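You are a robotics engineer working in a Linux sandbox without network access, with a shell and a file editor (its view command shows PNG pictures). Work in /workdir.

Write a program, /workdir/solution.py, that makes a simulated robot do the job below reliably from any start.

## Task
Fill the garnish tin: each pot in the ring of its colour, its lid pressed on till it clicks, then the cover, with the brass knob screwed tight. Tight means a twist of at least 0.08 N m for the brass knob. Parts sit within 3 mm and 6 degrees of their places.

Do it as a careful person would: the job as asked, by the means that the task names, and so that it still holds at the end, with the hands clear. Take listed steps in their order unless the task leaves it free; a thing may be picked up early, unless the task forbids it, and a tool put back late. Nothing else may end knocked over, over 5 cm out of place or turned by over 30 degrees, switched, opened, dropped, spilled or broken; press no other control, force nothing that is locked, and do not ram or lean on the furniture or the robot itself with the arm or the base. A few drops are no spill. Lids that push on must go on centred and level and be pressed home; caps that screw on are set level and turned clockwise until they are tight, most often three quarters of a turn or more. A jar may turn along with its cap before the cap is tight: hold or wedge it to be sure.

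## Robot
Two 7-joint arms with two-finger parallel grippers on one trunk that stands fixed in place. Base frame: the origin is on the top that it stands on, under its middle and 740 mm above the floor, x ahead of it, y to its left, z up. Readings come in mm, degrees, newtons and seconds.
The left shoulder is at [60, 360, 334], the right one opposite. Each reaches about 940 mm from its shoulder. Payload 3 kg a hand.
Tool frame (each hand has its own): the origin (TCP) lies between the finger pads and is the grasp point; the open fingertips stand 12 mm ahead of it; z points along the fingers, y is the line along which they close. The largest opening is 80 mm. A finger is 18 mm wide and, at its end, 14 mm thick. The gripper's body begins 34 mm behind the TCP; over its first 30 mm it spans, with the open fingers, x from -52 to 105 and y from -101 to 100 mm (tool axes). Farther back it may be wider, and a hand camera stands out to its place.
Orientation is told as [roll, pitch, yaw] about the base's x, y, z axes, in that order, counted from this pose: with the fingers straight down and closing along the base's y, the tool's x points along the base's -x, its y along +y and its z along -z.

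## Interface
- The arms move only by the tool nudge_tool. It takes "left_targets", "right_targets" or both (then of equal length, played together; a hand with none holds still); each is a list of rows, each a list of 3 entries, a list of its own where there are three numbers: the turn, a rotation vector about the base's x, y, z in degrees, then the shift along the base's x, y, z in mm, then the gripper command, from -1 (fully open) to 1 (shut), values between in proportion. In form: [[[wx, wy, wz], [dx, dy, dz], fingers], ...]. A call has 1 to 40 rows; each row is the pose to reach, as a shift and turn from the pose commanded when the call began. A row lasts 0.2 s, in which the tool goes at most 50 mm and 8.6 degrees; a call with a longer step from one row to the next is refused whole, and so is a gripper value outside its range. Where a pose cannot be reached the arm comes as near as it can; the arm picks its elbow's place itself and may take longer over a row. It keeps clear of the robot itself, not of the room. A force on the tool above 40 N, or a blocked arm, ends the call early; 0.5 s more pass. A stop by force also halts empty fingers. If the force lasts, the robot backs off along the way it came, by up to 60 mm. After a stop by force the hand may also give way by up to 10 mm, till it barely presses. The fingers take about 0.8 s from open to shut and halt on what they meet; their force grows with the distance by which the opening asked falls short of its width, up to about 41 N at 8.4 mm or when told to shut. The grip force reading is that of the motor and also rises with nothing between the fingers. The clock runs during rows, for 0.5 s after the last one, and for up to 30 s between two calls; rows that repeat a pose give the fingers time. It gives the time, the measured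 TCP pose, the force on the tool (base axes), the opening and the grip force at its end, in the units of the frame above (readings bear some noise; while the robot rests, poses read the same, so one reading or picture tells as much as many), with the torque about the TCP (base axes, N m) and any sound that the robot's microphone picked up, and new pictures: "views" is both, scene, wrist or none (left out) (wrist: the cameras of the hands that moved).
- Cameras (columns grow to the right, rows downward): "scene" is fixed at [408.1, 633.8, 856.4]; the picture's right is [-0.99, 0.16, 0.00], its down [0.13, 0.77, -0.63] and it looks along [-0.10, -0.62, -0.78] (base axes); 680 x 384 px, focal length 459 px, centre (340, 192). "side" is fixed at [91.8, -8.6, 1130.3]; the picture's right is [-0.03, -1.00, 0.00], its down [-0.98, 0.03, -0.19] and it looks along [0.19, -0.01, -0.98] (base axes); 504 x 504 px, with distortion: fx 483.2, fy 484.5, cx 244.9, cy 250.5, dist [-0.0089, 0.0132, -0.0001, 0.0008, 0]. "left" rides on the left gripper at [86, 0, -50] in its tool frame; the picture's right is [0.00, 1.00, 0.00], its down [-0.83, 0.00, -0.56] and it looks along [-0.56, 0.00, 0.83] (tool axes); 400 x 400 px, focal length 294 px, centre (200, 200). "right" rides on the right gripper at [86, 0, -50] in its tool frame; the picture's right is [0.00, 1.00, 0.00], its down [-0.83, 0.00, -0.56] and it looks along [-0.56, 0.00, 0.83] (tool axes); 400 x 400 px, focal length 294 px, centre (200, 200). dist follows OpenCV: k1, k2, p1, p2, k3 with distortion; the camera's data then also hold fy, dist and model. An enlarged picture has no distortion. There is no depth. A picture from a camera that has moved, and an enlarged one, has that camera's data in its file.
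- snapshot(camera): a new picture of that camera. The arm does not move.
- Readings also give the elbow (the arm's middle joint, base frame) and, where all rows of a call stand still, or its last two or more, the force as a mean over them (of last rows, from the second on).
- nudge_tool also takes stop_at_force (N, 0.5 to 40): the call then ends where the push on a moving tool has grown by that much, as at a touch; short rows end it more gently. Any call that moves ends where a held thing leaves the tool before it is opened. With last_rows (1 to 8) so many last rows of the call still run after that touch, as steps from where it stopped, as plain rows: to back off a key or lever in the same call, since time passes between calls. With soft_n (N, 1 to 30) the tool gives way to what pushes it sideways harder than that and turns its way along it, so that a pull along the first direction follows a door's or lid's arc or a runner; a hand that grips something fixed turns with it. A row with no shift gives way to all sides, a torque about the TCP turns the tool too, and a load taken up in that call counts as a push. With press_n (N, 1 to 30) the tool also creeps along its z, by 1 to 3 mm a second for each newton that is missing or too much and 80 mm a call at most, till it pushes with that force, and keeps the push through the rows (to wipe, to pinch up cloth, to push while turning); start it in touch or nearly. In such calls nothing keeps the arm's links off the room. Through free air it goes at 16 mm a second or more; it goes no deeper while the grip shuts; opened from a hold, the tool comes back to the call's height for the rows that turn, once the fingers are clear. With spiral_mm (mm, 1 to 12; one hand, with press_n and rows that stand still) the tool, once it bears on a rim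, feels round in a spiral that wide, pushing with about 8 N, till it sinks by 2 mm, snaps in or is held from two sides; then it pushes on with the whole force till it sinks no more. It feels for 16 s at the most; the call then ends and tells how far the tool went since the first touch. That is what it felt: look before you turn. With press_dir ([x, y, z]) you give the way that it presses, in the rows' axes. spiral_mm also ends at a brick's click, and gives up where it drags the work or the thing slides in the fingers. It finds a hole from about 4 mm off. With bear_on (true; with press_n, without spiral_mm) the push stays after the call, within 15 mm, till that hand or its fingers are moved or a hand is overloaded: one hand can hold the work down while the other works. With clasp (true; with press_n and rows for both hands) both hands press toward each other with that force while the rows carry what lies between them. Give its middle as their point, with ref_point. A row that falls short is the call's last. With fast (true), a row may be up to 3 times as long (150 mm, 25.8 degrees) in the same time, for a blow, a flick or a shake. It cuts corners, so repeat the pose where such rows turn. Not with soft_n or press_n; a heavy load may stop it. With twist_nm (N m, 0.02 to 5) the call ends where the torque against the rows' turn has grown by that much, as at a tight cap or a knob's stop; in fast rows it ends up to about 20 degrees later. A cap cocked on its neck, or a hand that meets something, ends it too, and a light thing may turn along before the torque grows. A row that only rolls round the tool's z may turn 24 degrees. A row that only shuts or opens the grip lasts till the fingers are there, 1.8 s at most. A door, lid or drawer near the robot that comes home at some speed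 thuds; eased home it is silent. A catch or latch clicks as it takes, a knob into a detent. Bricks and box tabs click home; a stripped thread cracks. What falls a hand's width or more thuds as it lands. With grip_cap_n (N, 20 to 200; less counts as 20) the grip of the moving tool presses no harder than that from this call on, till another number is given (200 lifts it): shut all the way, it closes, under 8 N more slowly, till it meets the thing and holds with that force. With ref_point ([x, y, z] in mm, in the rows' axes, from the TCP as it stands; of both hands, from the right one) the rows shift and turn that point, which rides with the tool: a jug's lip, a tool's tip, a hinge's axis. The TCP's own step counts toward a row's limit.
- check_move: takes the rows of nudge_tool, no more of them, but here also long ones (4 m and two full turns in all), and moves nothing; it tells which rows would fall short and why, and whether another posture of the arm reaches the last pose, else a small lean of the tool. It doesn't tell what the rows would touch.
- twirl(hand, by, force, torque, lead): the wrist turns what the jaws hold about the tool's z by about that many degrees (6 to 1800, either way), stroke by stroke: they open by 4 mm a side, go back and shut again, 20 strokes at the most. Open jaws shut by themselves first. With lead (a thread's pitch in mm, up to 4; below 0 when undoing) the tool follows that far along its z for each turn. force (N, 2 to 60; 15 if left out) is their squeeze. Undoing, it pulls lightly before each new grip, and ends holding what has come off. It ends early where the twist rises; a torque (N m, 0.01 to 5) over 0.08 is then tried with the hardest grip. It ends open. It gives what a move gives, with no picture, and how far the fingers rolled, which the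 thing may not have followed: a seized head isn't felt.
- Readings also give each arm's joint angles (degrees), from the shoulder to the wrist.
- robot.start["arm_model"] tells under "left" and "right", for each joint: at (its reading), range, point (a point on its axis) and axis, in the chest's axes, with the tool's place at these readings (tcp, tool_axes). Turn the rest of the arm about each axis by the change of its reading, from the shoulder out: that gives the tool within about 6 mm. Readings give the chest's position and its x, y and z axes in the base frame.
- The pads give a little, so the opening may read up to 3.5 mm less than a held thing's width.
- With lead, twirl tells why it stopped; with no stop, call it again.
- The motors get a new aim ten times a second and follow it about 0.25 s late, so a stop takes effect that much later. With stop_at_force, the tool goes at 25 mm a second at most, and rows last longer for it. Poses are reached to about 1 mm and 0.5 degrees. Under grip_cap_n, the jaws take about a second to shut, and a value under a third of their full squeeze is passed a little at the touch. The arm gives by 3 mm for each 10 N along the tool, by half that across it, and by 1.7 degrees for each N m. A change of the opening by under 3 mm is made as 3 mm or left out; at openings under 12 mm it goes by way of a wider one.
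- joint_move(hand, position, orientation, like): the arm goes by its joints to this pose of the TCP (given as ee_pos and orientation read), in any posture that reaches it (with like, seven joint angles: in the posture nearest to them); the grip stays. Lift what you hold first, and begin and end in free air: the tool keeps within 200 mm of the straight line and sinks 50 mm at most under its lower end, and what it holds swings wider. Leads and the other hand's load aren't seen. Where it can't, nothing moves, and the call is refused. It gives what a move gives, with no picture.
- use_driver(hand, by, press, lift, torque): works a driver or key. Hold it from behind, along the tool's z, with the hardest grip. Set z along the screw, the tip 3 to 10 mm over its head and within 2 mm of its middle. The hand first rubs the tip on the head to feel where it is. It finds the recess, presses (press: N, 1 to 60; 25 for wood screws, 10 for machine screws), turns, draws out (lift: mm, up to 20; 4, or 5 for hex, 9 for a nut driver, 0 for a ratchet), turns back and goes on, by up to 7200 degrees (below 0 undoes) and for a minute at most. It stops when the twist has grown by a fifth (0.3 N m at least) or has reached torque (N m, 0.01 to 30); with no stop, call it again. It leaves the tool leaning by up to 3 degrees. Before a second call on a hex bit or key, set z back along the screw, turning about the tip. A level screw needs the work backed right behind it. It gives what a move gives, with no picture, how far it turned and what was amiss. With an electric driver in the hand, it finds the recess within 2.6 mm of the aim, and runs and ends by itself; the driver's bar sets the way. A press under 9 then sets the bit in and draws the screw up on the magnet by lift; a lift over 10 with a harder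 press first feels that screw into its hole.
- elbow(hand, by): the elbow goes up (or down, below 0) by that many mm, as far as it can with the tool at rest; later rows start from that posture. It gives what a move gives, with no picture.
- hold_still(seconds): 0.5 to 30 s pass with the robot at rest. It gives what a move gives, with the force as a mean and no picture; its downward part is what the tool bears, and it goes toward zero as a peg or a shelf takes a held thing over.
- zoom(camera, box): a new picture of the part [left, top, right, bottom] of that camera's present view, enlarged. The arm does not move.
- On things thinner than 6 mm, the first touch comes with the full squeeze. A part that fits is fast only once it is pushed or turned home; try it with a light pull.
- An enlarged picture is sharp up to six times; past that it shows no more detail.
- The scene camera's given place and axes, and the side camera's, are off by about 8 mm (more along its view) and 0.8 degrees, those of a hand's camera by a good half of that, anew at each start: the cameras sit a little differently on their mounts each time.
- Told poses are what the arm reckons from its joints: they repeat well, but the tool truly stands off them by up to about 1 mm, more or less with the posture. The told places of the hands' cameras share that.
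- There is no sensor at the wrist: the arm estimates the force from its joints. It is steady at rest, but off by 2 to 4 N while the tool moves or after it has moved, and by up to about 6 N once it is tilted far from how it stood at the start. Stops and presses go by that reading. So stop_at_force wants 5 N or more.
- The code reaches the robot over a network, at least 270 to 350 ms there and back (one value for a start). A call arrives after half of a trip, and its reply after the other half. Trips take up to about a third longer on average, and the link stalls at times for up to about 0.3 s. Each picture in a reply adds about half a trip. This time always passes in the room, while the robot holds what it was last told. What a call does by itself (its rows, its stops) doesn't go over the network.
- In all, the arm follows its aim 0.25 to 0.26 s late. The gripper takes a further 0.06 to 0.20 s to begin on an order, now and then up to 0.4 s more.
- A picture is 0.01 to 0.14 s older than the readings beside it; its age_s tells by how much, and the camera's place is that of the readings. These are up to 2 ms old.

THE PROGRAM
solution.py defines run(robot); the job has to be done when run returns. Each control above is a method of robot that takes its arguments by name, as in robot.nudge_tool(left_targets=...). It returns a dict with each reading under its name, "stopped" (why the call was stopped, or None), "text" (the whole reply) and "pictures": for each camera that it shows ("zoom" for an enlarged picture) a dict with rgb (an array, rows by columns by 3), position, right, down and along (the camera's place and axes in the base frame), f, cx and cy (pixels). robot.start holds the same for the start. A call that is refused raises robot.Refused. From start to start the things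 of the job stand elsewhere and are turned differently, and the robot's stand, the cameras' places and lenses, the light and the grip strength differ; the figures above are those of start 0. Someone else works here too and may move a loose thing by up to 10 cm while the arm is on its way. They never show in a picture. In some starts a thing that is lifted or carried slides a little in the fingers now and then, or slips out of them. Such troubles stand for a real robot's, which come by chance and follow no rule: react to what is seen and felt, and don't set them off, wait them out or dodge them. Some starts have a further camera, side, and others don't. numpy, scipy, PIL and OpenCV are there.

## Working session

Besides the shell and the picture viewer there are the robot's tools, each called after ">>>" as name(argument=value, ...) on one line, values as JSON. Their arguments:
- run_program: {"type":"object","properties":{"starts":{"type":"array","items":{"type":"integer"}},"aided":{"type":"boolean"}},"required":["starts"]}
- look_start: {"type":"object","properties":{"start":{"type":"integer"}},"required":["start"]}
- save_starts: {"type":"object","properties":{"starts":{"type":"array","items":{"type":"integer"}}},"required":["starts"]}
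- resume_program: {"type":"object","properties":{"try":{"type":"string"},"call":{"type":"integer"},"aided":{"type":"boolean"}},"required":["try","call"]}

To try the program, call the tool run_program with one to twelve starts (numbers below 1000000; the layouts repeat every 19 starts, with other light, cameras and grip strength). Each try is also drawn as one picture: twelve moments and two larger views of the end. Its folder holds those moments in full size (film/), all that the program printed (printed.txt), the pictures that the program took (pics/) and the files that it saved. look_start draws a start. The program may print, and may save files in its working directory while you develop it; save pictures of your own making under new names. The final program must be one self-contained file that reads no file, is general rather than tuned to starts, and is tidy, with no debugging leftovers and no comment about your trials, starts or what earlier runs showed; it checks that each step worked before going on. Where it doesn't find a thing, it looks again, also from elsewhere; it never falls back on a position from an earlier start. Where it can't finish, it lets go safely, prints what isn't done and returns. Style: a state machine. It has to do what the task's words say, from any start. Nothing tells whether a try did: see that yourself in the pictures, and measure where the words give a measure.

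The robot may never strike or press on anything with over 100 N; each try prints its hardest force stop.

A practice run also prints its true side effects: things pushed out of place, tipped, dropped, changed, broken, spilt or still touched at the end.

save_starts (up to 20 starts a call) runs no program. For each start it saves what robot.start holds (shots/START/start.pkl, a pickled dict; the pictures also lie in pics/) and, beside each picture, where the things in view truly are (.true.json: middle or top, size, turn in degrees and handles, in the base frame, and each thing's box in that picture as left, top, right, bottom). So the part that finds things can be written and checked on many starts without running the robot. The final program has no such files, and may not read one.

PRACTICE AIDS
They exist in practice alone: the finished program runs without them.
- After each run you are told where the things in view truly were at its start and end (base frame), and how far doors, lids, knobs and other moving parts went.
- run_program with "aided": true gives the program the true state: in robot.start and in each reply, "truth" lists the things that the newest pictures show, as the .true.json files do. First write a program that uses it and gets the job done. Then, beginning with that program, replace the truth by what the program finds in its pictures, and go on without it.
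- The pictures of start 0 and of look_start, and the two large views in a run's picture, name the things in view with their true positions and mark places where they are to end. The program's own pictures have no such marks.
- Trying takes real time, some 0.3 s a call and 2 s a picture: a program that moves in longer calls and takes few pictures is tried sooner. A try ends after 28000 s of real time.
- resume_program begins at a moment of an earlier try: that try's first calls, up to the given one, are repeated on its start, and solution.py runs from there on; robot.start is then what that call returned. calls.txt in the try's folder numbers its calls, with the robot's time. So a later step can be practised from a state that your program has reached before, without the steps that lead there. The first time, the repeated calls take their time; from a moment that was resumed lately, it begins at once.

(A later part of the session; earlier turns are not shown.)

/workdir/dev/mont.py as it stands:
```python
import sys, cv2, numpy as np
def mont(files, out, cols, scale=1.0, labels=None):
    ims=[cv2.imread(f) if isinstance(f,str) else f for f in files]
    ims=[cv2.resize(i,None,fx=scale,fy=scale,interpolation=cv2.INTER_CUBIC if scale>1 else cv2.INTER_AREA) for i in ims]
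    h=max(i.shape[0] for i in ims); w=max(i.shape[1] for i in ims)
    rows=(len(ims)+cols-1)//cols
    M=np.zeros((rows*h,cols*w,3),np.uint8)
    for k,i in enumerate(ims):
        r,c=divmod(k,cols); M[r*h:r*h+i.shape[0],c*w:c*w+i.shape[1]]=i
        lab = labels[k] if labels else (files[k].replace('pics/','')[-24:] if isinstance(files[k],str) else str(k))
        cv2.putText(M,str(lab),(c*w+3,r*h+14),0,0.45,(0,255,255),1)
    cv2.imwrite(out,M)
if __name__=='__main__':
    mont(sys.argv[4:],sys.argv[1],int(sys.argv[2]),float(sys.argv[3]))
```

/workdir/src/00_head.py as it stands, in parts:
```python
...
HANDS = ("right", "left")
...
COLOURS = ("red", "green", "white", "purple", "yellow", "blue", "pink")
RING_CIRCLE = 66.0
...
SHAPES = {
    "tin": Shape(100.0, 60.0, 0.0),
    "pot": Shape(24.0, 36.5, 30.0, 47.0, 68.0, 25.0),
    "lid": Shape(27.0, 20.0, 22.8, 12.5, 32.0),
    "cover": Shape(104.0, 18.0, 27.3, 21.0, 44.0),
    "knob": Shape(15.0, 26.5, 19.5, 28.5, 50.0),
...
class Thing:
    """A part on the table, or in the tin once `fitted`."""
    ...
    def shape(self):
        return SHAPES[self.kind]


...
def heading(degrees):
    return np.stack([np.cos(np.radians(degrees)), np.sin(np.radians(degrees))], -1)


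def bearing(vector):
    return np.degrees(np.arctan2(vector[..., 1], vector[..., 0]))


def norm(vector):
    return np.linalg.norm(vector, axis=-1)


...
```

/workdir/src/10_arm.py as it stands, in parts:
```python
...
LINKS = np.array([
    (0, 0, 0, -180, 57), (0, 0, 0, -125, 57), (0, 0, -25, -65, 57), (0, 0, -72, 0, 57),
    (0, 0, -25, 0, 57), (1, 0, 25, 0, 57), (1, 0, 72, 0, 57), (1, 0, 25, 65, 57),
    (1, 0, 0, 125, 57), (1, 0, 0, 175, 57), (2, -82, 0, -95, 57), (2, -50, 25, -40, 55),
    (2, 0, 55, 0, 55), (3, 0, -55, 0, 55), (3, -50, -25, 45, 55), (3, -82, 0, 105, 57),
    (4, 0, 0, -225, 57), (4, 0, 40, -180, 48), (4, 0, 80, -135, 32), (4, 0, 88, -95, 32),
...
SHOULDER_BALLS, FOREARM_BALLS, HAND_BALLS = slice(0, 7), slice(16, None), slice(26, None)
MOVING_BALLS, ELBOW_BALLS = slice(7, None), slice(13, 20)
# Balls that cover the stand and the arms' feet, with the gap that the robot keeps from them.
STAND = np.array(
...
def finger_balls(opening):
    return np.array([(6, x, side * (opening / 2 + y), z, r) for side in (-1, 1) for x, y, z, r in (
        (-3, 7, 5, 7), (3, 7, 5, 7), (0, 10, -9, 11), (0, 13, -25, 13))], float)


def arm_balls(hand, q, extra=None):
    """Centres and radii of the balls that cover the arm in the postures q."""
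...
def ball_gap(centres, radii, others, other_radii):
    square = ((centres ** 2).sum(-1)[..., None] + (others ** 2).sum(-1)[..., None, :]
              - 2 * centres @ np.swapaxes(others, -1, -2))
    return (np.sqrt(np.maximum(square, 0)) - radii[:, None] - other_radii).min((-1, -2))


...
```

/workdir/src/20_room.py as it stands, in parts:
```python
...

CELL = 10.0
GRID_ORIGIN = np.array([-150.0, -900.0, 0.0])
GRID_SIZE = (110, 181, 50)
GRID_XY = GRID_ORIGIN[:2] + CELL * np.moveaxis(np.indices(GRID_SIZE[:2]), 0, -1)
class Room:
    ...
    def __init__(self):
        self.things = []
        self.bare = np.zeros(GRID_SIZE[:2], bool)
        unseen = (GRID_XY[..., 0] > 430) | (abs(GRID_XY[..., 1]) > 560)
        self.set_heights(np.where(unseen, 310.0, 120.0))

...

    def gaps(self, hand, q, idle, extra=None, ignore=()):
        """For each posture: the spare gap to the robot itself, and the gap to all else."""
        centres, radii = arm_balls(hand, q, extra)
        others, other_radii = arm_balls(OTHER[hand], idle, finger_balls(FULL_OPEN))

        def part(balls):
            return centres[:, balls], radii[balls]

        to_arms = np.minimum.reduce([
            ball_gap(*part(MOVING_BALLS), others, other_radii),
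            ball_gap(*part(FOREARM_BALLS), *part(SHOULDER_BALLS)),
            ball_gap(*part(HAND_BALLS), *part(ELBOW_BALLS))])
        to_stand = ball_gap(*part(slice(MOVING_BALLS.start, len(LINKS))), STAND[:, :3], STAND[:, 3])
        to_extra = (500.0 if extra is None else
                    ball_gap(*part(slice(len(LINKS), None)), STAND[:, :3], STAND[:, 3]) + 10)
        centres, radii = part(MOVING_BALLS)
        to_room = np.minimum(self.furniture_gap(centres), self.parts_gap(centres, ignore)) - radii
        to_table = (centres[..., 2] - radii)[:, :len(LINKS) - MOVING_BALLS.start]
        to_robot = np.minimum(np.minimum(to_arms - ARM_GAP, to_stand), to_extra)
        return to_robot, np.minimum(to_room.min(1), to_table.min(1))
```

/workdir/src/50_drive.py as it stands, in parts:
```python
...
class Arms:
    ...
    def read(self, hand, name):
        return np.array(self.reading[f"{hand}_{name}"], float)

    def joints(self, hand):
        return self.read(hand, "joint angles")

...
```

```bash
cd /workdir/src; python3 - <<'E'
s=open('10_arm.py').read()
a=s.index('# Balls that cover the stand'); b=s.index('ARM_GAP')
s=s[:a]+'''# Balls that cover the stand and the arms' feet: centre, radius, gap that the robot keeps from it.
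STAND = np.array(
    [(0, 0, 20, 54, 12), (0, 0, 70, 38, 12), (38, 0, 100, 32, 8), (0, 0, 105, 34, 8),
     (-50, 0, 105, 34, 8), (-90, 0, 110, 38, 8)]
    + [(-8 - 0.235 * (z - 135), 0, z, 24, 16) for z in range(150, 950, 40)]
    + [(x, y + dy, z, r, 34) for y in (-360, 360) for x, dy, z, r in (
        (60, 0, 30, 75), (60, 0, 105, 62), (-20, -40, 30, 60), (-20, 40, 30, 60), (0, 0, 80, 60))],
    float)
'''+s[b:]
open('10_arm.py','w').write(s)
s=open('20_room.py').read()
s=s.replace('''        to_stand = ball_gap(*part(slice(MOVING_BALLS.start, len(LINKS))), STAND[:, :3], STAND[:, 3])
        to_extra = (500.0 if extra is None else
                    ball_gap(*part(slice(len(LINKS), None)), STAND[:, :3], STAND[:, 3]) + 10)
''','''        stand = STAND[:, :3], STAND[:, 3] + STAND[:, 4]
        to_stand = ball_gap(*part(slice(MOVING_BALLS.start, len(LINKS))), *stand)
        to_extra = ball_gap(*part(slice(len(LINKS), None)), *stand) + 8
''').replace("def gaps(self, hand, q, idle, extra=None, ignore=()):","def gaps(self, hand, q, idle, extra, ignore=()):")
open('20_room.py','w').write(s)
E
cat > 30_see.py <<'E'

# ---------------------------------------------------------------------------- pictures

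class View:
    """A picture from a hand camera. `mount` is that camera's shift and turn from its told place."""

    def __init__(self, picture, hand, mount, joints, opening):
        self.hand, self.mount = hand, mount
        self.rgb = np.asarray(picture["rgb"], np.float32)
        self.image = np.log(self.rgb + 20)
        self.told_place = np.array(picture["position"], float)
        told = np.stack([picture["right"], picture["down"], picture["along"]], 1)
        self.told_axes = Rotation.from_matrix(told).as_matrix()
        self.focal, self.middle = picture["f"], np.array([picture["cx"], picture["cy"]]) - 0.5
        self.open = np.zeros(self.rgb.shape[:2], np.float32)
        self.open[2:-2, 2:-2] = 1
        self.hide(STAND[:, :3], STAND[:, 3])
        for arm in HANDS:
            centres, radii = arm_balls(arm, joints[arm], finger_balls(opening))
            self.hide(centres[SHOULDER_BALLS], radii[SHOULDER_BALLS])
            if arm == hand:
                self.hide(centres[len(LINKS):], radii[len(LINKS):] + 2.5)

    def camera(self, mount=None):
        mount = self.mount if mount is None else mount
        turn = Rotation.from_rotvec(mount[3:], degrees=True).as_matrix()
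        return self.told_place + self.told_axes @ mount[:3], self.told_axes @ turn

    def depth(self, points):
        place, axes = self.camera()
        return (points - place) @ axes[:, 2]

    def project(self, points):
        place, axes = self.camera()
        local = (points - place) @ axes
        return self.middle + self.focal * local[..., :2] / np.maximum(local[..., 2:], 1.0)

    def on_level(self, pixels, z, mount=None):
        """Where the rays through the pixels meet the level z."""
        place, axes = self.camera(mount)
        rays = (pixels - self.middle) / self.focal @ axes[:, :2].T + axes[:, 2]
        return place[:2] + rays[..., :2] * (z - place[2]) / np.minimum(rays[..., 2:], -0.05)

    def hide(self, centres, radii):
        around = np.concatenate([np.c_[heading(np.arange(0, 360, 30)) * np.cos(up), np.full(12, np.sin(up))]
                                 for up in np.linspace(-1.3, 1.3, 6)])
        for centre, radius in zip(centres, radii):
            if self.depth(centre) > radius + 10:
                hull = cv2.convexHull(self.project(centre + radius * around).astype(np.int32))
                cv2.fillConvexPoly(self.open, hull, 0)

    def sample(self, layer, points, border=cv2.BORDER_CONSTANT):
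        """The layer's values at a two-dimensional array of points."""
        pixels = self.project(points).clip(-5e3, 5e3).astype(np.float32)
        return cv2.remap(layer, pixels, None, cv2.INTER_LINEAR, borderMode=border)


def at_level(xy, z):
    return np.concatenate([xy, np.broadcast_to(z, xy.shape[:-1])[..., None]], -1)


class Patch:
    """A square grid on the table, on which pictures are laid flat and searched for circles."""

    def __init__(self, centre, half, step):
        self.step = step
        counts = np.ceil(np.broadcast_to(half, 2) / step).astype(int)
        self.xy = centre + step * (np.moveaxis(np.indices(2 * counts + 1), 0, -1) - counts)

    def offsets(self, reach):
        return Patch(np.zeros(2), reach, self.step).xy

    def flat(self, view, layer, z):
        return view.sample(layer, at_level(self.xy, z), cv2.BORDER_REPLICATE)

    def seen(self, view, z):
        """How well the view shows each grid point: 0 where hidden or seen too flatly."""
        place = view.camera()[0]
        steep = norm(self.xy - place[:2]) < 1.8 * (place[2] - z)
        return view.sample(view.open, at_level(self.xy, z)) * steep.astype(np.float32)

    @staticmethod
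    def spread(layer, kernel):
        return cv2.filter2D(layer, -1, kernel.astype(np.float32), borderType=cv2.BORDER_CONSTANT)

    def circle(self, view, radius, z, side=0):
        """For each centre: how much of that circle shows as an edge, and how much is in view.

        With side -1 or 1 only the half toward or away from the camera counts."""
        blur = max(0.7, 0.6 * view.depth(np.r_[self.xy.mean((0, 1)), z]) / view.focal / self.step)
        flat = cv2.GaussianBlur(self.flat(view, view.image, z), (0, 0), min(blur, 2.0))
        dx, dy = np.gradient(flat, axis=(0, 1))
        xx, yy, xy = (dx * dx).sum(2), (dy * dy).sum(2), (dx * dy).sum(2)
        seen = self.seen(view, z)
        if seen.sum() < 50:
            return seen * 0, seen * 0
        scale = seen / (xx + yy + 10 * np.median((xx + yy)[seen > 0]) + 1e-9)
        offsets = self.offsets(radius + 3 * self.step)
        angle = np.radians(bearing(offsets))
        ring = np.exp(-0.5 * ((norm(offsets) - radius) / (0.7 * self.step)) ** 2)
        if side:
            away = np.radians(bearing(self.xy.mean((0, 1)) - view.camera()[0][:2]))
            ring *= side * np.cos(angle - away) > 0.15
        ring /= ring.sum()
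        edge = (self.spread((xx - yy) * scale, ring * np.cos(2 * angle))
                + self.spread(2 * xy * scale, ring * np.sin(2 * angle)))
        return edge, self.spread(seen, ring)

    def band(self, view, layer, z, inner, outer):
        """For each centre: the layer's sum over the seen part of a band, and that part's share."""
        distance = norm(self.offsets(outer))
        kernel = (distance >= inner) & (distance <= outer)
        seen = self.seen(view, z)
        kernel = kernel / kernel.sum()
        return self.spread(self.flat(view, layer, z) * seen, kernel), self.spread(seen, kernel)

    def peak(self, score):
        """The place, to a fraction of the grid, and the height of the highest score."""
        i, j = np.unravel_index(score[1:-1, 1:-1].argmax(), score[1:-1, 1:-1].shape)
        lines = np.array([score[i:i + 3, j + 1], score[i + 1, j:j + 3]])
        bend = np.minimum(lines @ [1, -2, 1], -1e-6)
        fraction = np.clip((lines[:, 0] - lines[:, 2]) / (2 * bend), -0.5, 0.5)
        return self.xy[i + 1, j + 1] + self.step * fraction, float(score[i + 1, j + 1])


def pooled(evidence, doubt=0.4):
    """The mean of (sum, share) pairs, drawn toward zero where little was seen."""
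    total, share = 0.0, doubt
    for more, part in evidence:
        total, share = total + more, share + part
    return total / share


def chroma(image):
    return np.stack([image[..., 0] - image[..., 1], image[..., 2] - image[..., 1]], -1)

E
cat > 35_tin.py <<'E'

# ---------------------------------------------------------------------------- the tin

RIM = (98.5, 60.0)
RING_TOP, RING_FOOT = (28.2, 10.1), (28.2, 4.8)


def ring_centres(tin):
    """The middle ring, then the outer six, for a tin given as [x, y, turn]."""
    return tin[:2] + np.vstack([np.zeros(2), RING_CIRCLE * heading(tin[2] + 60.0 * np.arange(6))])


def trace(view, centre, radius, z, window, style):
    """Pixels of a circle's outline near where it is expected.

    The style is "ridge" for a bright line, or "far" or "near" for that half of a dark disc."""
    angles = np.linspace(0, 360, 120 if radius > 50 else 60, endpoint=False)
    radii = radius + np.arange(-window - 2, window + 2.01, 0.125)
    points = at_level(centre + radii[:, None] * heading(angles)[:, None], z)
    profile = view.sample(np.sqrt(view.rgb).sum(2), points)
    if style == "ridge":
        response = -ndimage.gaussian_filter1d(profile, 7, axis=1, order=2, mode="nearest")
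    else:
        response = ndimage.gaussian_filter1d(profile, 2.5, axis=1, order=1, mode="nearest")
    best = response[:, 16:-16].argmax(1) + 16
    found = points[np.arange(len(angles)), best]
    good = (best > 16) & (best < len(radii) - 17) & (view.sample(view.open, points).min(1) > 0.5)
    if style != "ridge":
        place = view.camera()[0]
        outward = ((found[:, :2] - place[:2]) * heading(angles)).sum(1) / (place[2] - z)
        good &= outward > 0.03 if style == "far" else outward < -0.03
    return view.project(found[good])


def fit_tin(views, tin, windows, circles, calibrate=False):
    """Fit the tin, and with `calibrate` also the camera's mount, to traced circles.

    A circle is (ring number, radius, z, style). Gives the tin and the share of points that fit."""
    mount = views[0].mount
    for window in windows:
        traces = [(view, ring, radius, z, trace(view, ring_centres(tin)[ring], radius, z, window, style))
                  for view in views for ring, radius, z, style in circles]

        def misfit(values):
            centres, trial = ring_centres(values[:3]), values[3:] if calibrate else mount
            pull = (values - start) * np.r_[0.02, 0.02, 0.05, np.full(len(values) - 3, 0.05)]
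            return np.concatenate([pull] + [
                norm(view.on_level(pixels, z, trial) - centres[ring]) - radius
                for view, ring, radius, z, pixels in traces])

        start = np.r_[tin, mount] if calibrate else tin
        result = least_squares(misfit, start, loss="cauchy", f_scale=window / 5, max_nfev=25)
        tin = result.x[:3]
        if calibrate:
            mount[:] = result.x[3:]
    errors = abs(result.fun[len(start):])
    return tin, (errors < 0.45).sum() / max(len(errors), 40)


RIM_CIRCLE = [(0, *RIM, "ridge")]


def ring_circles(rings):
    return [(ring, *size, style) for ring in rings
            for size, style in ((RING_TOP, "far"), (RING_FOOT, "near"))]


def spot_tin(views, patch):
    """Roughly where the tin is, even with cameras that are not yet calibrated."""
    def evidence(radius, z):
        for view in views:
            edge, share = patch.circle(view, radius, z)
            yield ndimage.maximum_filter(edge, int(16 / patch.step) | 1), share

    return patch.peak(pooled(evidence(*RIM)) + pooled(evidence(27.0, 8.0)))


def tin_turn(views, centre, circles):
    """The turn of the tin, up to a sixth of a circle, from what stands at its six outer places."""
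    patch = Patch(centre, 105.0, 1.5)
    score = pooled(patch.circle(view, *circle) for view in views for circle in circles)
    turns = np.arange(0.0, 60.0)
    places = RING_CIRCLE * heading(turns[:, None] + 60.0 * np.arange(6))
    index = np.moveaxis((centre + places - patch.xy[0, 0]) / patch.step, -1, 0)
    return turns[ndimage.map_coordinates(score, index, order=1).sum(1).argmax()]


def calibrate(views, guess):
    """Find a hand camera's mount, and the tin, from views of the empty tin from several sides."""
    tin, _ = fit_tin(views, np.r_[guess, 0.0], (14.0, 8.0, 4.0), RIM_CIRCLE, True)
    tin[2] = tin_turn(views, tin[:2], [(27.0, 8.0)])
    return fit_tin(views, tin, (3.0, 2.0, 1.2), RIM_CIRCLE + ring_circles(range(7)), True)

E
cd ..; cat > dev/lib.py <<'E'
import glob,pickle,time,sys,json,os,re
sys.path.insert(0,'/workdir/dev')
from mont import mont
for _f in sorted(glob.glob('/workdir/src/*.py')): exec(compile(open(_f).read(),_f,'exec'))
np.set_printoptions(suppress=True,linewidth=200,precision=2)
RUNS=sorted(glob.glob('/workdir/runs/01[012]_start*'))
def load(run):
    L=pickle.load(open(run+'/log.pkl','rb')); M={h:np.zeros(6) for h in HANDS}
    mk=lambda p:View(p,p['hand'],M[p['hand']],p['q'],80.)
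    T=[]
    for (n,c),t in L['truth'].items():
        k='tin' if n=='garnish tin' else 'cover' if n=='tin cover' else 'lid' if n=='pot lid' else 'pot' if n.endswith(' pot') else 'knob' if n=='brass knob' else None
        if k and not any(o.kind==k and norm(o.xy-c[:2])<5 for o in T): T.append(Thing(k,np.array(c[:2]),colour=n,score=t['yaw']))
    return [mk(p) for p in L['survey']],[mk(p) for p in L['cal']],T,M
def show(v,g=.7): return (255*(v.rgb[...,::-1]/255)**g).astype(np.uint8).copy()
E
cat > dev/t8.py <<'E'
exec(open('/workdir/dev/lib.py').read())
out={}
for run in RUNS:
    S,C,T,M=load(run); t0=time.time(); tt=[t for t in T if t.kind=='tin'][0]
    g,sc=spot_tin(S,Patch(np.array([380.,0]),(420,760),4.)); t1=time.time(); s=f'{run[-7:]} {g-tt.xy} {sc:.2f}'
    for h in HANDS:
        tin,q=calibrate([v for v in C if v.hand==h],g)
        s+=f' | {np.r_[tin[:2]-tt.xy,(tin[2]-tt.score+30)%60-30].round(1)} {q:.2f} {M[h].round(1)}'
    out[run]=(M,tin); print(s,f'{t1-t0:.1f} {time.time()-t1:.1f}')
pickle.dump(out,open('/workdir/dev/cal.pkl','wb'))
E
python3 dev/t8.py
```

```text
start13 [-278.24 -442.55] 1.43 | [-278.2 -442.5  -30. ] 0.00 [0. 0. 0. 0. 0. 0.] | [-204.9 -170.3  -25.9] 0.44 [-29.   22.   34.4   0.5  21.2  26.8] 0.9 2.0
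start19 [-269.42 -323.85] 1.81 | [-269.4 -323.9   24. ] 0.00 [0. 0. 0. 0. 0. 0.] | [-142.7 -103.9  -29.2] 0.20 [-61.2  34.6 253.8  18.6  22.7  -7.9] 0.7 1.7
start20 [-253.79 -437.99] 1.74 | [-253.8 -438.    27. ] 0.00 [0. 0. 0. 0. 0. 0.] | [-186.9 -288.4  -13.9] 0.45 [ 0.6  5.8  8.1 -1.6 20.  26.4] 0.7 2.1
start21 [-290.69  576.53] 1.70 | [-277.6  548.2   29.9] 0.20 [ 2.   4.3  0.  -1.9 -5.9 -6.6] | [-290.7  576.5   21. ] 0.00 [0. 0. 0. 0. 0. 0.] 0.7 1.8
start22 [-238.37  263.76] 1.79 | [-145.2   89.4   -4.1] 0.45 [ 54.3  12.7 255.6 -13.  -15.1  25.9] | [-234.7  260.6   24.5] 0.10 [-0.6  0.   0.8 -3.1  2.5  3.6] 0.8 2.2
start23 [-321.28 -304.83] 1.92 | [-321.3 -304.8  -26. ] 0.00 [0. 0. 0. 0. 0. 0.] | [-316.6 -300.5  -12.6] 0.33 [ 0.4 -4.7  1.4 -0.2 -0.1  0.3] 0.8 1.8
start24 [-319.01 -271.58] 1.64 | [-319.  -271.6  -25. ] 0.00 [0. 0. 0. 0. 0. 0.] | [-308.7 -252.1  -20.3] 0.15 [-1.6  1.7  2.4  8.1 -3.1 -8.7] 0.7 1.8
start25 [-291.46  330.69] 1.52 | [-272.5  186.9   -3. ] 0.53 [ 5.8  4.9 -6.2  7.2  1.4 -2.7] | [-291.5  330.7  -29. ] 0.00 [0. 0. 0. 0. 0. 0.] 0.8 1.8
start26 [-290.03  343.44] 1.75 | [-165.3  125.    11.8] 0.49 [ 13.    2.8 143.4  -1.1  -9.3  -6.8] | [-290.   343.4   24. ] 0.00 [0. 0. 0. 0. 0. 0.] 0.7 2.1
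start27 [-287.99  285.72] 1.68 | [-288.8  307.     4.7] 0.23 [-4.8 -2.9  1.3 -1.1  0.   2.8] | [-288.   285.7  -11. ] 0.00 [0. 0. 0. 0. 0. 0.] 0.7 1.6
start28 [-291.95 -322.98] 1.67 | [-292. -323.  -15.] 0.00 [0. 0. 0. 0. 0. 0.] | [-281.6 -305.5  -11.3] 0.35 [-1.6  1.8  2.5  1.   0.4 -1.1] 0.8 1.7
start29 [-307.51 -313.44] 1.83 | [-307.5 -313.4  -26. ] 0.00 [0. 0. 0. 0. 0. 0.] | [-302.  -315.9  -28.5] 0.15 [ 2.3  3.8 -0.3  0.7  0.3 -0.7] 0.8 1.8
start30 [-315.41 -340.61] 1.73 | [-315.4 -340.6   23. ] 0.00 [0. 0. 0. 0. 0. 0.] | [-315.4 -340.6   23. ] 0.00 [0. 0. 0. 0. 0. 0.] 0.8 1.3
start31 [-241.96 -466.9 ] 1.85 | [-242.  -466.9   23. ] 0.00 [0. 0. 0. 0. 0. 0.] | [-240.8 -461.    24.6] 0.53 [-0.2 -1.5  4.1  0.3 -0.8 -0.9] 0.8 1.9
start33 [-311.01 -364.48] 1.80 | [-311.  -364.5  -23. ] 0.00 [0. 0. 0. 0. 0. 0.] | [-291.8 -332.7  -15.9] 0.25 [-2.5  3.5  2.   0.2  1.5  0.5] 0.8 1.8
start34 [-284.24  255.77] 1.84 | [-254.9  240.1   -1.7] 0.53 [-8.5 89.8  0.3 13.7 -0.3 -0.5] | [-284.2  255.8   21. ] 0.00 [0. 0. 0. 0. 0. 0.] 0.8 2.0
start35 [-271.24 -316.29] 1.86 | [-271.2 -316.3   26. ] 0.00 [0. 0. 0. 0. 0. 0.] | [-147.2  -59.6  -19.5] 0.10 [-52.4  11.2 265.4  28.1  27.  -18.3] 0.8 1.8
start36 [-299.1   399.25] 1.41 | [-299.5  407.7  -28.3] 0.47 [  0.8  -2.7   6.3 -13.7 -18.4 -25.4] | [-299.1  399.3  -29. ] 0.00 [0. 0. 0. 0. 0. 0.] 0.8 2.0
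start37 [-0.69  0.38] 1.49 | [-0.3  0.1  0.2] 0.81 [-3.9 -1.1 -0.4  0.1  0.2 -0.6] | [ 0.3 -0.1 -0.2] 0.88 [-3.  -3.8 -3.3  0.4 -0.4 -0.3] 0.7 1.8
```

```bash
cd /workdir; python3 - <<'E'
s=open('src/35_tin.py').read()
s=s.replace("yield ndimage.maximum_filter(edge, int(16 / patch.step) | 1), share","yield share * ndimage.maximum_filter(edge / (share + 0.2), int(16 / patch.step) | 1), share")
s=s.replace("return patch.peak(pooled(evidence(*RIM)) + pooled(evidence(27.0, 8.0)))","return patch.peak(np.minimum(pooled(evidence(*RIM)), pooled(evidence(27.0, 8.0))))")
open('src/35_tin.py','w').write(s)
E
python3 dev/t8.py
```

```text
start13 [-5.17 -5.08] 0.50 | [-1.1 -1.4  0.1] 0.86 [-0.5  0.3 -0.7  0.1  0.1  0.1] | [-0.7 -0.8 -0. ] 0.84 [ 0.8  1.   2.   0.3 -0.1 -0.4] 0.9 1.8
start19 [2.56 0.92] 0.49 | [ 0.6 -0.1 -0.3] 0.73 [ 5.1  0.1 12.8 -0.1 -0.3 -0.4] | [0.8 0.4 0.2] 0.69 [-2.2  2.1  1.9 -0.3  0.  -0.3] 0.8 1.9
start20 [2.81 2.35] 0.51 | [ 0.4  0.  -0.1] 0.79 [ 1.5  1.1 -1.4  0.3  0.5  0.3] | [ 0.5 -0.3 -0.4] 0.81 [ 5.2  3.  -7.7  0.  -0.3  0.4] 0.8 1.8
start21 [-0.95 -0.39] 0.53 | [ 0.9  0.2 -0.3] 0.87 [-2.9 -2.9 -5.5  0.1 -0.1 -0.3] | [ 0.1  0.4 -0.1] 0.84 [ 2.5  0.7 -2.3 -0.2  0.  -1. ] 0.7 1.8
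start22 [-0.15  0.75] 0.51 | [ 0.3  0.6 -0.1] 0.84 [-0.  -2.9 -5.1 -0.  -0.3  0.1] | [0.2 0.1 0.1] 0.85 [-0.7  3.1 -4.4  0.2  0.2 -0.2] 0.7 1.8
start23 [-3.   -2.17] 0.51 | [-0.9 -0.1  0. ] 0.90 [ 1.5  2.4  0.9 -0.1  0.4  0.1] | [-0.4 -0.4 -0.4] 0.69 [-0.8  1.9  4.2 -0.  -0.6  1. ] 0.7 1.8
start24 [-0.83 -4.83] 0.56 | [ 0.9 -0.6 -0.6] 0.77 [-2.2 -3.  -5.4  0.1  0.1  0.8] | [-0.3 -0.3 -0.4] 0.85 [ 1.6 -3.2  1.3  0.2 -0.1  0.5] 0.7 1.8
start25 [-3.76  0.65] 0.54 | [-0.3  0.5  0.1] 0.85 [  1.6  -3.1 -11.1   0.5  -0.2   0.4] | [-0.4  0.1  0.1] 0.85 [ 2.8  0.1 -1.3 -0.   0.1 -0.3] 0.7 1.8
start26 [ 0.23 -3.07] 0.53 | [-0.  -0.4 -0.6] 0.84 [  5.7  -1.1 -10.3   0.5  -0.1   0.3] | [ 0.1 -0.1 -0.2] 0.85 [-0.  -2.8  0.2 -0.1 -0.2 -0.2] 0.8 1.8
start27 [1.07 0.74] 0.51 | [ 0.1  0.4 -0.7] 0.84 [-2.3 -2.9  4.7  0.1 -0.3 -0.3] | [ 0.1  0.1 -0.5] 0.76 [  1.7  -3.1 -11.8  -0.2  -0.5   0.4] 0.8 1.6
start28 [-1.45 -3.01] 0.47 | [ 0.5 -0.4 -0.1] 0.81 [-0.8 -5.6  2.9 -0.4  0.4 -0.5] | [ 0.5 -0.3  0.2] 0.79 [ 0.4 -4.4  8.6 -0.   0.5 -0.6] 0.8 1.8
start29 [ 1.43 -5.07] 0.48 | [ 1.  -0.3  0.2] 0.82 [ 0.4 -3.8 -5.9 -0.1  0.4 -0.1] | [0.4 0.4 0.2] 0.85 [ 0.3  1.5  7.9  0.3 -0.4  0. ] 0.7 1.8
start30 [ 1.33 -3.46] 0.51 | [-0.6 -0.5 -0.3] 0.86 [-0.5 -2.4 -6.  -0.5 -0.4 -0.3] | [-0.6 -0.9 -0.2] 0.87 [ 0.8  1.4 -0.3 -0.1 -0.  -0.1] 0.7 1.8
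start31 [-0.22 -1.14] 0.48 | [0.  0.  0.4] 0.77 [-0.5  1.8 -1.7 -0.   0.1  0.1] | [-0.1  0.2  0.4] 0.80 [-0.8  5.8  3.3  0.1  0.3 -0.3] 0.8 1.8
start33 [ 1.53 -5.04] 0.53 | [ 1.4 -1.6 -0.3] 0.90 [-1.1  4.5 -7.5  0.2 -0.2  0.3] | [0.2 0.2 0.1] 0.78 [-0.3 -4.4 -1.5 -0.1 -0.1  0.4] 0.8 1.7
start34 [4.31 0.48] 0.51 | [-1.3 -0.4  0.8] 0.87 [-2.8 10.  -0.6 -0.1  0.8 -0.2] | [-1.3 -0.1  0.4] 0.73 [ 1.9 -1.4 -1.9 -0.5 -0.2  0.2] 0.7 1.8
start35 [ 0.23 -2.71] 0.54 | [-0.6  0.3  1.2] 0.78 [ 4.5  3.5 -6.8  0.1  0.5 -0.3] | [ 0.  -0.9  0.4] 0.78 [ 0.8  0.6 -5.6  0.3  0.2 -0.6] 0.7 1.8
start36 [-0.46  0.43] 0.46 | [-0.1 -0.7 -0.6] 0.84 [ 6.  -1.6  9.1  0.4 -0.2  0.4] | [-0.1 -0.2 -0.4] 0.84 [ 2.6  0.9  2.9  0.3 -0.1  0.2] 0.7 1.8
start37 [-1.06 -1.05] 0.52 | [-0.3  0.1  0.2] 0.80 [-3.9 -1.1 -0.4  0.1  0.2 -0.6] | [ 0.3 -0.1 -0.2] 0.88 [-3.  -3.8 -3.3  0.4 -0.4 -0.3] 0.7 1.7
```

```bash
cd /workdir; cat > src/40_find.py <<'E'

# ---------------------------------------------------------------------------- finding the parts

def mark_table(views):
    """Give each view a layer that is 1 where it shows the bare table."""
    front = Patch(np.array([260.0, 0.0]), (180.0, 450.0), 10.0)
    for hand in HANDS:
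        own = [view for view in views if view.hand == hand]
        shades = [front.flat(view, chroma(view.image), 0.0)[front.seen(view, 0.0) > 0.5] for view in own]
        if own:
            shade = np.median(np.concatenate(shades), 0)
            for view in own:
                view.mark_table(shade)


def part_scores(views, patch, kind):
    """How well a part of that kind, standing at each grid point, explains the views."""
    def circle(*size):
        return pooled(patch.circle(view, *size) for view in views)

    def band(layer, *size):
        return pooled((patch.band(view, layer(view), *size) for view in views), 0.02)

    if kind == "cover":
        return np.minimum(circle(103.0, 11.0), circle(84.0, 14.0))
    radius = SHAPES[kind].radius
    alone = np.clip(2.5 * band(lambda view: view.table, 5.0, radius + 10, radius + 22), 0, 1)
    if kind == "pot":
        return alone * circle(23.6, 36.5)
    if kind == "lid":
        return alone * np.sqrt(np.maximum(circle(26.7, 8.0), 0) * np.maximum(circle(6.7, 17.0), 0))
    brass = band(lambda view: view.brass, 22.0, 0.0, 12.0)
    return alone * np.maximum(circle(14.5, 21.0), 0) * np.clip(2 * brass, 0, 1)

E
python3 - <<'E'
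s=open('/workdir/src/30_see.py').read()
s=s.replace('''    def camera(self, mount=None):''','''    def mark_table(self, shade):
        """Sort the pixels by their hue, given the table's."""
        hue = cv2.GaussianBlur(chroma(self.image), (0, 0), 1.0)
        along = hue @ shade / (shade @ shade)
        across = hue @ [shade[1], -shade[0]] / (shade @ shade)
        self.table = ((along > 0.45) & (abs(across) < 0.2 + 0.5 * along)).astype(np.float32)
        self.brass = ((hue[..., 0] - hue[..., 1] > 0.3) & (abs(hue[..., 0]) < 0.45)).astype(np.float32)

    def camera(self, mount=None):''')
open('/workdir/src/30_see.py','w').write(s)
E
cat > dev/t9.py <<'E'
exec(open('/workdir/dev/lib.py').read())
CAL=pickle.load(open('/workdir/dev/cal.pkl','rb'))
def get(run):
    S,C,T,M=load(run)
    for h in HANDS: M[h][:]=CAL[run][0][h]
    mark_table(S+C); return S,C,T,CAL[run][1]
def peaks(patch,sc,n,rad):
    sc=sc.copy(); out=[]
    for i in range(n):
        xy,v=patch.peak(sc); out.append((xy,v)); sc[norm(patch.xy-xy)<rad]=-1
    return out
if __name__=='__main__':
  for run in RUNS:
    S,C,T,tin=get(run); t0=time.time(); P=Patch(np.array([340.,-60]),(420,720),2.); s=run[-7:]
    for kind,n in (('cover',1),('pot',7),('lid',7),('knob',1)):
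        sc=part_scores(S,P,kind); sc[norm(P.xy-tin[:2])<105]=0
        pk=peaks(P,sc,n+4,40); tr=[t for t in T if t.kind==kind]
        if not tr: s+=f' | knob {pk[0][0].round()} {pk[0][1]:.2f} {pk[1][1]:.2f}'; continue
        d=np.array([[norm(xy-t.xy) for t in tr] for xy,v in pk]); good=d.min(1)<5
        vs=np.array([v for xy,v in pk]); bad=np.where(~good)[0][0]
        near=min(T,key=lambda t:norm(t.xy-pk[bad][0]))
        s+=f' | {kind} {good.sum()}/{len(tr)} {vs[good].min() if good.any() else 0:.2f} vs {vs[bad]:.2f}({near.kind if norm(near.xy-pk[bad][0])<40 else pk[bad][0].round()}) e{d.min(1)[good].max() if good.any() else 0:.1f}'
    print(s,f'{time.time()-t0:.0f}s')
E
python3 dev/t9.py
```

```text
start13 | cover 1/1 0.57 vs 0.28([  38. -370.]) e1.7 | pot 7/7 0.60 vs 0.27([ 83. 424.]) e2.3 | lid 7/7 0.28 vs 0.31([ 546. -156.]) e3.1 | knob [ 541. -158.] 0.81 0.28 11s
start19 | cover 1/1 0.56 vs 0.28([ 38. 348.]) e0.6 | pot 7/7 0.59 vs 0.36([51. -1.]) e2.5 | lid 6/7 0.20 vs 0.29(knob) e2.6 | knob 1/1 0.71 vs 0.30(pot) e1.0 10s
start20 | cover 1/1 0.53 vs 0.27([  34. -350.]) e1.4 | pot 7/7 0.65 vs 0.34([49.  6.]) e1.3 | lid 7/7 0.28 vs 0.34([ 426. -263.]) e1.6 | knob [ 419. -264.] 0.81 0.25 10s
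start21 | cover 1/1 0.58 vs 0.31([ 36. 370.]) e2.9 | pot 7/7 0.67 vs 0.34([43. 22.]) e1.3 | lid 7/7 0.36 vs 0.32([ 232. -668.]) e1.5 | knob [ 231. -661.] 0.69 0.29 10s
start22 | cover 1/1 0.61 vs 0.27([ 38. 348.]) e0.6 | pot 7/7 0.57 vs 0.35([50. -1.]) e1.9 | lid 7/7 0.32 vs 0.28([ 387. -349.]) e2.1 | knob [ 379. -351.] 0.72 0.25 10s
start23 | cover 1/1 0.68 vs 0.33([  34. -372.]) e1.1 | pot 7/7 0.61 vs 0.36([ 89. 427.]) e2.2 | lid 7/7 0.39 vs 0.34([ 364. -263.]) e3.2 | knob [ 356. -265.] 0.81 0.29 10s
start24 | cover 1/1 0.54 vs 0.28([  37. -346.]) e2.8 | pot 7/7 0.62 vs 0.30([ 86. 425.]) e2.8 | lid 7/7 0.36 vs 0.33([ 495. -288.]) e3.8 | knob [ 489. -288.] 0.79 0.29 10s
start25 | cover 1/1 0.67 vs 0.32([ 36. 374.]) e2.1 | pot 7/7 0.66 vs 0.35([41. 29.]) e1.8 | lid 7/7 0.41 vs 0.31([ 503. -173.]) e3.1 | knob [ 497. -174.] 0.82 0.25 10s
start26 | cover 1/1 0.59 vs 0.28([  38. -352.]) e1.4 | pot 7/7 0.66 vs 0.34([  80. -424.]) e1.5 | lid 7/7 0.35 vs 0.34([ 574. -374.]) e3.3 | knob [ 568. -372.] 0.84 0.24 10s
start27 | cover 1/1 0.51 vs 0.25([ 36. 374.]) e3.0 | pot 7/7 0.61 vs 0.29([  83. -420.]) e2.6 | lid 7/7 0.25 vs 0.31([341. -80.]) e4.4 | knob [348. -85.] 0.70 0.15 10s
start28 | cover 1/1 0.58 vs 0.25([  36. -373.]) e3.4 | pot 7/7 0.60 vs 0.35([ 6. 26.]) e1.7 | lid 7/7 0.30 vs 0.33([ 525. -352.]) e4.3 | knob [ 520. -350.] 0.74 0.26 10s
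start29 | cover 1/1 0.56 vs 0.30([  38. -374.]) e2.7 | pot 7/7 0.60 vs 0.34([ 83. 421.]) e2.4 | lid 7/7 0.37 vs 0.27([ 209. -432.]) e2.4 | knob [ 216. -436.] 0.72 0.29 10s
start30 | cover 1/1 0.57 vs 0.27([ 34. 372.]) e4.9 | pot 7/7 0.51 vs 0.35([49. -1.]) e2.8 | lid 7/7 0.30 vs 0.34([ 548. -380.]) e2.6 | knob [ 544. -380.] 0.82 0.20 10s
start31 | cover 1/1 0.50 vs 0.29([  38. -371.]) e4.1 | pot 7/7 0.53 vs 0.33([49.  2.]) e1.3 | lid 7/7 0.26 vs 0.32([ 657. -143.]) e2.3 | knob [ 659. -139.] 0.81 0.26 10s
start33 | cover 1/1 0.66 vs 0.30([  38. -371.]) e1.9 | pot 7/7 0.63 vs 0.37([ 42. -22.]) e1.7 | lid 7/7 0.34 vs 0.33([ 434. -264.]) e2.9 | knob [ 441. -266.] 0.78 0.25 11s
start34 | cover 1/1 0.62 vs 0.31([ 35. 373.]) e2.0 | pot 7/7 0.52 vs 0.40([47. -1.]) e3.1 | lid 7/7 0.38 vs 0.29([431. -88.]) e4.8 | knob [423. -89.] 0.71 0.15 10s
start35 | cover 1/1 0.62 vs 0.26([ 38. 348.]) e0.6 | pot 7/7 0.51 vs 0.38([  86. -428.]) e3.9 | lid 7/7 0.23 vs 0.22([455. 428.]) e5.0 | knob [ 339. -354.] 0.55 0.28 10s
start36 | cover 1/1 0.56 vs 0.23([ 36. 370.]) e2.9 | pot 7/7 0.65 vs 0.34([ 7. 30.]) e1.2 | lid 7/7 0.29 vs 0.28([ 188. -511.]) e1.5 | knob [ 197. -512.] 0.63 0.29 10s
start37 | cover 1/1 0.59 vs 0.27([ 44. 355.]) e1.6 | pot 7/7 0.55 vs 0.34([ 82. 426.]) e2.4 | lid 7/7 0.35 vs 0.37([ 534. -372.]) e2.1 | knob [ 527. -373.] 0.81 0.20 10s
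```

```bash
cd /workdir; cat > dev/t10.py <<'E'
__name__='x'; exec(open('/workdir/dev/t9.py').read())
acc={}
ims=[]
for run in RUNS[:10]:
    S,C,T,tin=get(run)
    c=[t for t in T if t.kind=='cover'][0]; P=Patch(c.xy,125,1.5)
    for r in range(78,110,2):
        for z in range(0,24,3):
            sc=pooled(P.circle(v,r,z) for v in S if P.seen(v,z).mean()>.4); acc[r,z]=acc.get((r,z),0)+P.peak(sc)[1]/10
    if run==RUNS[2]: break
for r in range(78,110,2): print(r,np.array([acc[r,z]*10/3 for z in range(0,24,3)]))
S,C,T,tin=get(RUNS[1])
for t in T:
    if t.kind!='lid': continue
    P=Patch(t.xy,45,.7); vs=sorted(S,key=lambda v:-P.seen(v,10).mean())[:8]
    for v in vs: ims.append((255*(P.flat(v,v.rgb,10)[...,::-1]/255)**.6*(.5+.5*P.seen(v,10))[...,None]).astype(np.uint8))
mont(ims,'/workdir/view/a.png',8,1)
E
python3 dev/t10.py
```

```text
78 [0.24 0.26 0.28 0.3  0.32 0.32 0.31 0.29]
80 [0.27 0.29 0.31 0.33 0.35 0.36 0.34 0.32]
82 [0.3  0.32 0.34 0.37 0.39 0.4  0.4  0.37]
84 [0.35 0.37 0.41 0.45 0.48 0.5  0.51 0.48]
86 [0.37 0.42 0.48 0.6  0.72 0.75 0.69 0.56]
88 [0.37 0.41 0.51 0.65 0.75 0.75 0.65 0.51]
90 [0.39 0.41 0.46 0.5  0.49 0.46 0.43 0.39]
92 [0.37 0.38 0.39 0.39 0.42 0.43 0.43 0.43]
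94 [0.39 0.4  0.43 0.46 0.49 0.51 0.51 0.48]
96 [0.41 0.44 0.48 0.52 0.55 0.55 0.53 0.48]
98 [0.44 0.47 0.5  0.51 0.51 0.5  0.48 0.44]
100 [0.44 0.45 0.46 0.45 0.45 0.44 0.44 0.46]
102 [0.42 0.43 0.47 0.54 0.64 0.71 0.68 0.6 ]
104 [0.43 0.48 0.58 0.72 0.83 0.85 0.77 0.63]
106 [0.46 0.54 0.62 0.7  0.76 0.73 0.65 0.56]
108 [0.47 0.52 0.57 0.57 0.57 0.56 0.52 0.47]
```

View /workdir/view/a.png

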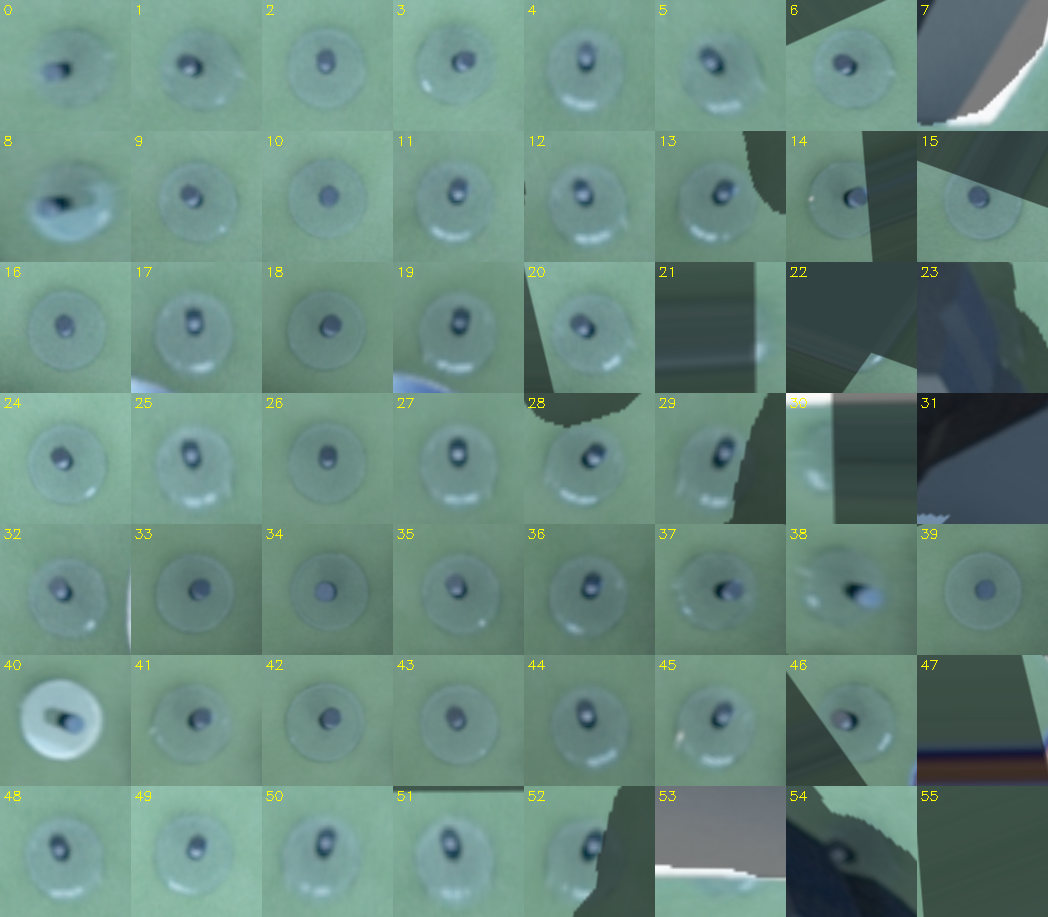

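```bash
cd /workdir; python3 - <<'E'
s=open('src/40_find.py').read()
s=s.replace("np.minimum(circle(103.0, 11.0), circle(84.0, 14.0))","np.minimum(circle(104.3, 14.0), circle(87.0, 14.0))")
s=s.replace('''        return alone * np.sqrt(np.maximum(circle(26.7, 8.0), 0) * np.maximum(circle(6.7, 17.0), 0))
''','''        dark = band(lambda view: view.green, 9.0, 13.0, 22.0) - band(lambda view: view.green, 14.0, 0.0, 6.0)
        cues = np.clip([circle(26.7, 8.0), circle(6.7, 17.0), 3 * dark], 0, 1)
        return alone * np.cbrt(cues.prod(0))
''')
s+='''
def pot_tint(views, xy, foot=0.0):
    """The usual shade of a pot's side wall."""
    samples = []
    for view in views:
        place = view.camera()[0]
        if 0.3 < norm(place[:2] - xy) / place[2] < 1.5:
            wall = xy + 24.0 * heading(bearing(place[:2] - xy) + np.linspace(-55, 55, 15))
            points = np.array([at_level(wall, foot + z) for z in (8.0, 14.0, 20.0, 26.0)])
            samples.extend(view.sample(view.image, points)[view.sample(view.open, points) > 0.9])
    return np.median(samples, 0) if samples else None


def ring_tint(views, xy):
    """The shade of a ring's floor, from the views in which it mirrors the least light."""
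    floor = at_level(xy + np.array([6.0, 12.0, 17.0])[:, None, None] * heading(np.arange(0, 360, 20)), 4.0)
    shades = np.array([np.median(view.sample(view.image, floor), (0, 1)) for view in views
                       if view.sample(view.open, floor).min() > 0.9])
    return shades[np.argsort(shades[:, 2] - shades[:, 0] + shades.min(1))[:2]].mean(0)

'''
open('src/40_find.py','w').write(s)
s=open('src/30_see.py').read()
s=s.replace("        self.told_place =","        self.green = self.image[..., 1].copy()\n        self.told_place =")
open('src/30_see.py','w').write(s)
E
cat > dev/t11.py <<'E'
__name__='x'; exec(open('/workdir/dev/t9.py').read())
N=['candied fruit pot','pistachio pot','coconut pot','raisin pot','cashew pot','almond pot','rose petal pot']
A=[];B=[]
for run in RUNS:
    S,C,T,tin=get(run); tt=[t for t in T if t.kind=='tin'][0]
    tin=tin.copy(); tin[2]+=60*round((tt.score-tin[2])/60)
    A.append([pot_tint(S,[t for t in T if t.colour==n][0].xy) for n in N]); B.append([ring_tint(C,c) for c in ring_centres(tin)])
for X in(A,B):
    X=np.array(X); X=X-X.mean(1,keepdims=True); F=np.concatenate([chroma(X),X.mean(2,keepdims=True)],2)
    for k in range(7): print(COLOURS[k],F[:,k].mean(0),F[:,k].std(0),F[:,k].min(0),F[:,k].max(0))
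    print()
E
python3 dev/t11.py
```

```text
red [ 1.02 -0.05 -0.24] [0.16 0.07 0.22] [ 0.68 -0.18 -0.61] [1.22 0.07 0.21]
green [-0.92 -0.73 -0.32] [0.11 0.06 0.13] [-1.11 -0.82 -0.56] [-0.62 -0.6  -0.05]
white [-0.15  0.06  0.59] [0.04 0.03 0.21] [-0.19 -0.01  0.11] [-0.    0.11  1.06]
purple [ 0.13  0.79 -0.35] [0.07 0.12 0.16] [ 0.03  0.37 -0.71] [ 0.25  0.95 -0.07]
yellow [ 0.07 -1.13  0.08] [0.03 0.13 0.11] [ 0.02 -1.25 -0.12] [ 0.15 -0.72  0.32]
blue [-0.53  0.74 -0.24] [0.13 0.05 0.13] [-0.77  0.65 -0.59] [-0.28  0.83  0.  ]
pink [0.38 0.32 0.49] [0.04 0.04 0.18] [0.31 0.25 0.2 ] [0.44 0.38 0.91]

red [ 1.02  0.08 -0.05] [0.11 0.01 0.05] [ 0.87  0.06 -0.15] [1.26 0.11 0.04]
green [-0.81 -0.54 -0.41] [0.1  0.09 0.08] [-0.98 -0.76 -0.56] [-0.66 -0.4  -0.29]
white [-0.11 -0.01  0.56] [0.02 0.03 0.09] [-0.15 -0.05  0.29] [-0.07  0.05  0.66]
purple [-0.    0.6  -0.27] [0.07 0.09 0.06] [-0.13  0.5  -0.41] [ 0.13  0.8  -0.18]
yellow [ 0.13 -1.04  0.12] [0.02 0.16 0.05] [ 0.1  -1.42  0.01] [ 0.16 -0.69  0.21]
blue [-0.7   0.64 -0.29] [0.09 0.07 0.06] [-0.9   0.55 -0.38] [-0.54  0.79 -0.15]
pink [0.48 0.26 0.34] [0.02 0.04 0.11] [0.45 0.18 0.19] [0.52 0.33 0.63]
```

```bash
cd /workdir; cat >> src/40_find.py <<'E'

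def carve(views):
    """How high things may stand on each cell: a place is free if the table shows through it."""
    levels = np.arange(0.0, UNSEEN_HEIGHT, CELL)
    points = np.concatenate([at_level(GRID_XY, z) for z in levels])
    free = np.zeros(points.shape[:2], bool)
    for view in views:
        clear = cv2.erode(view.table * view.open, np.ones((5, 5), np.uint8))
        free |= (view.sample(clear, points) > 0.9) & (view.depth(points) > 30)
    free = free.reshape(len(levels), *GRID_SIZE[:2])
    return np.where(free, 0.0, levels[:, None, None] + CELL).max(0), free[0]

E
sed -i 's/^CELL = 10.0/CELL = 10.0\nUNSEEN_HEIGHT = 310.0/; s/np.where(unseen, 310.0, 120.0)/np.where(unseen, UNSEEN_HEIGHT, 120.0)/' src/20_room.py
cat > dev/t12.py <<'E'
__name__='x'; exec(open('/workdir/dev/t9.py').read())
ims=[]
for run in [RUNS[i] for i in (0,3,10,13,7,12)]:
    S,C,T,tin=get(run); H,b=carve(S+C)
    im=cv2.applyColorMap((H*.8).astype(np.uint8),cv2.COLORMAP_JET); im=cv2.resize(im,None,fx=3.4,fy=3.4,interpolation=0)
    for t in T:
        c=((t.xy-GRID_ORIGIN[:2])/CELL+.5)*3.4; cv2.circle(im,(int(c[1]),int(c[0])),int(t.shape.radius*.34),(255,255,255),1)
    ims.append(im[::-1,::-1].copy())
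mont(ims,'/workdir/view/a.png',3,1)
E
python3 dev/t12.py
```

```text
(no output)
```

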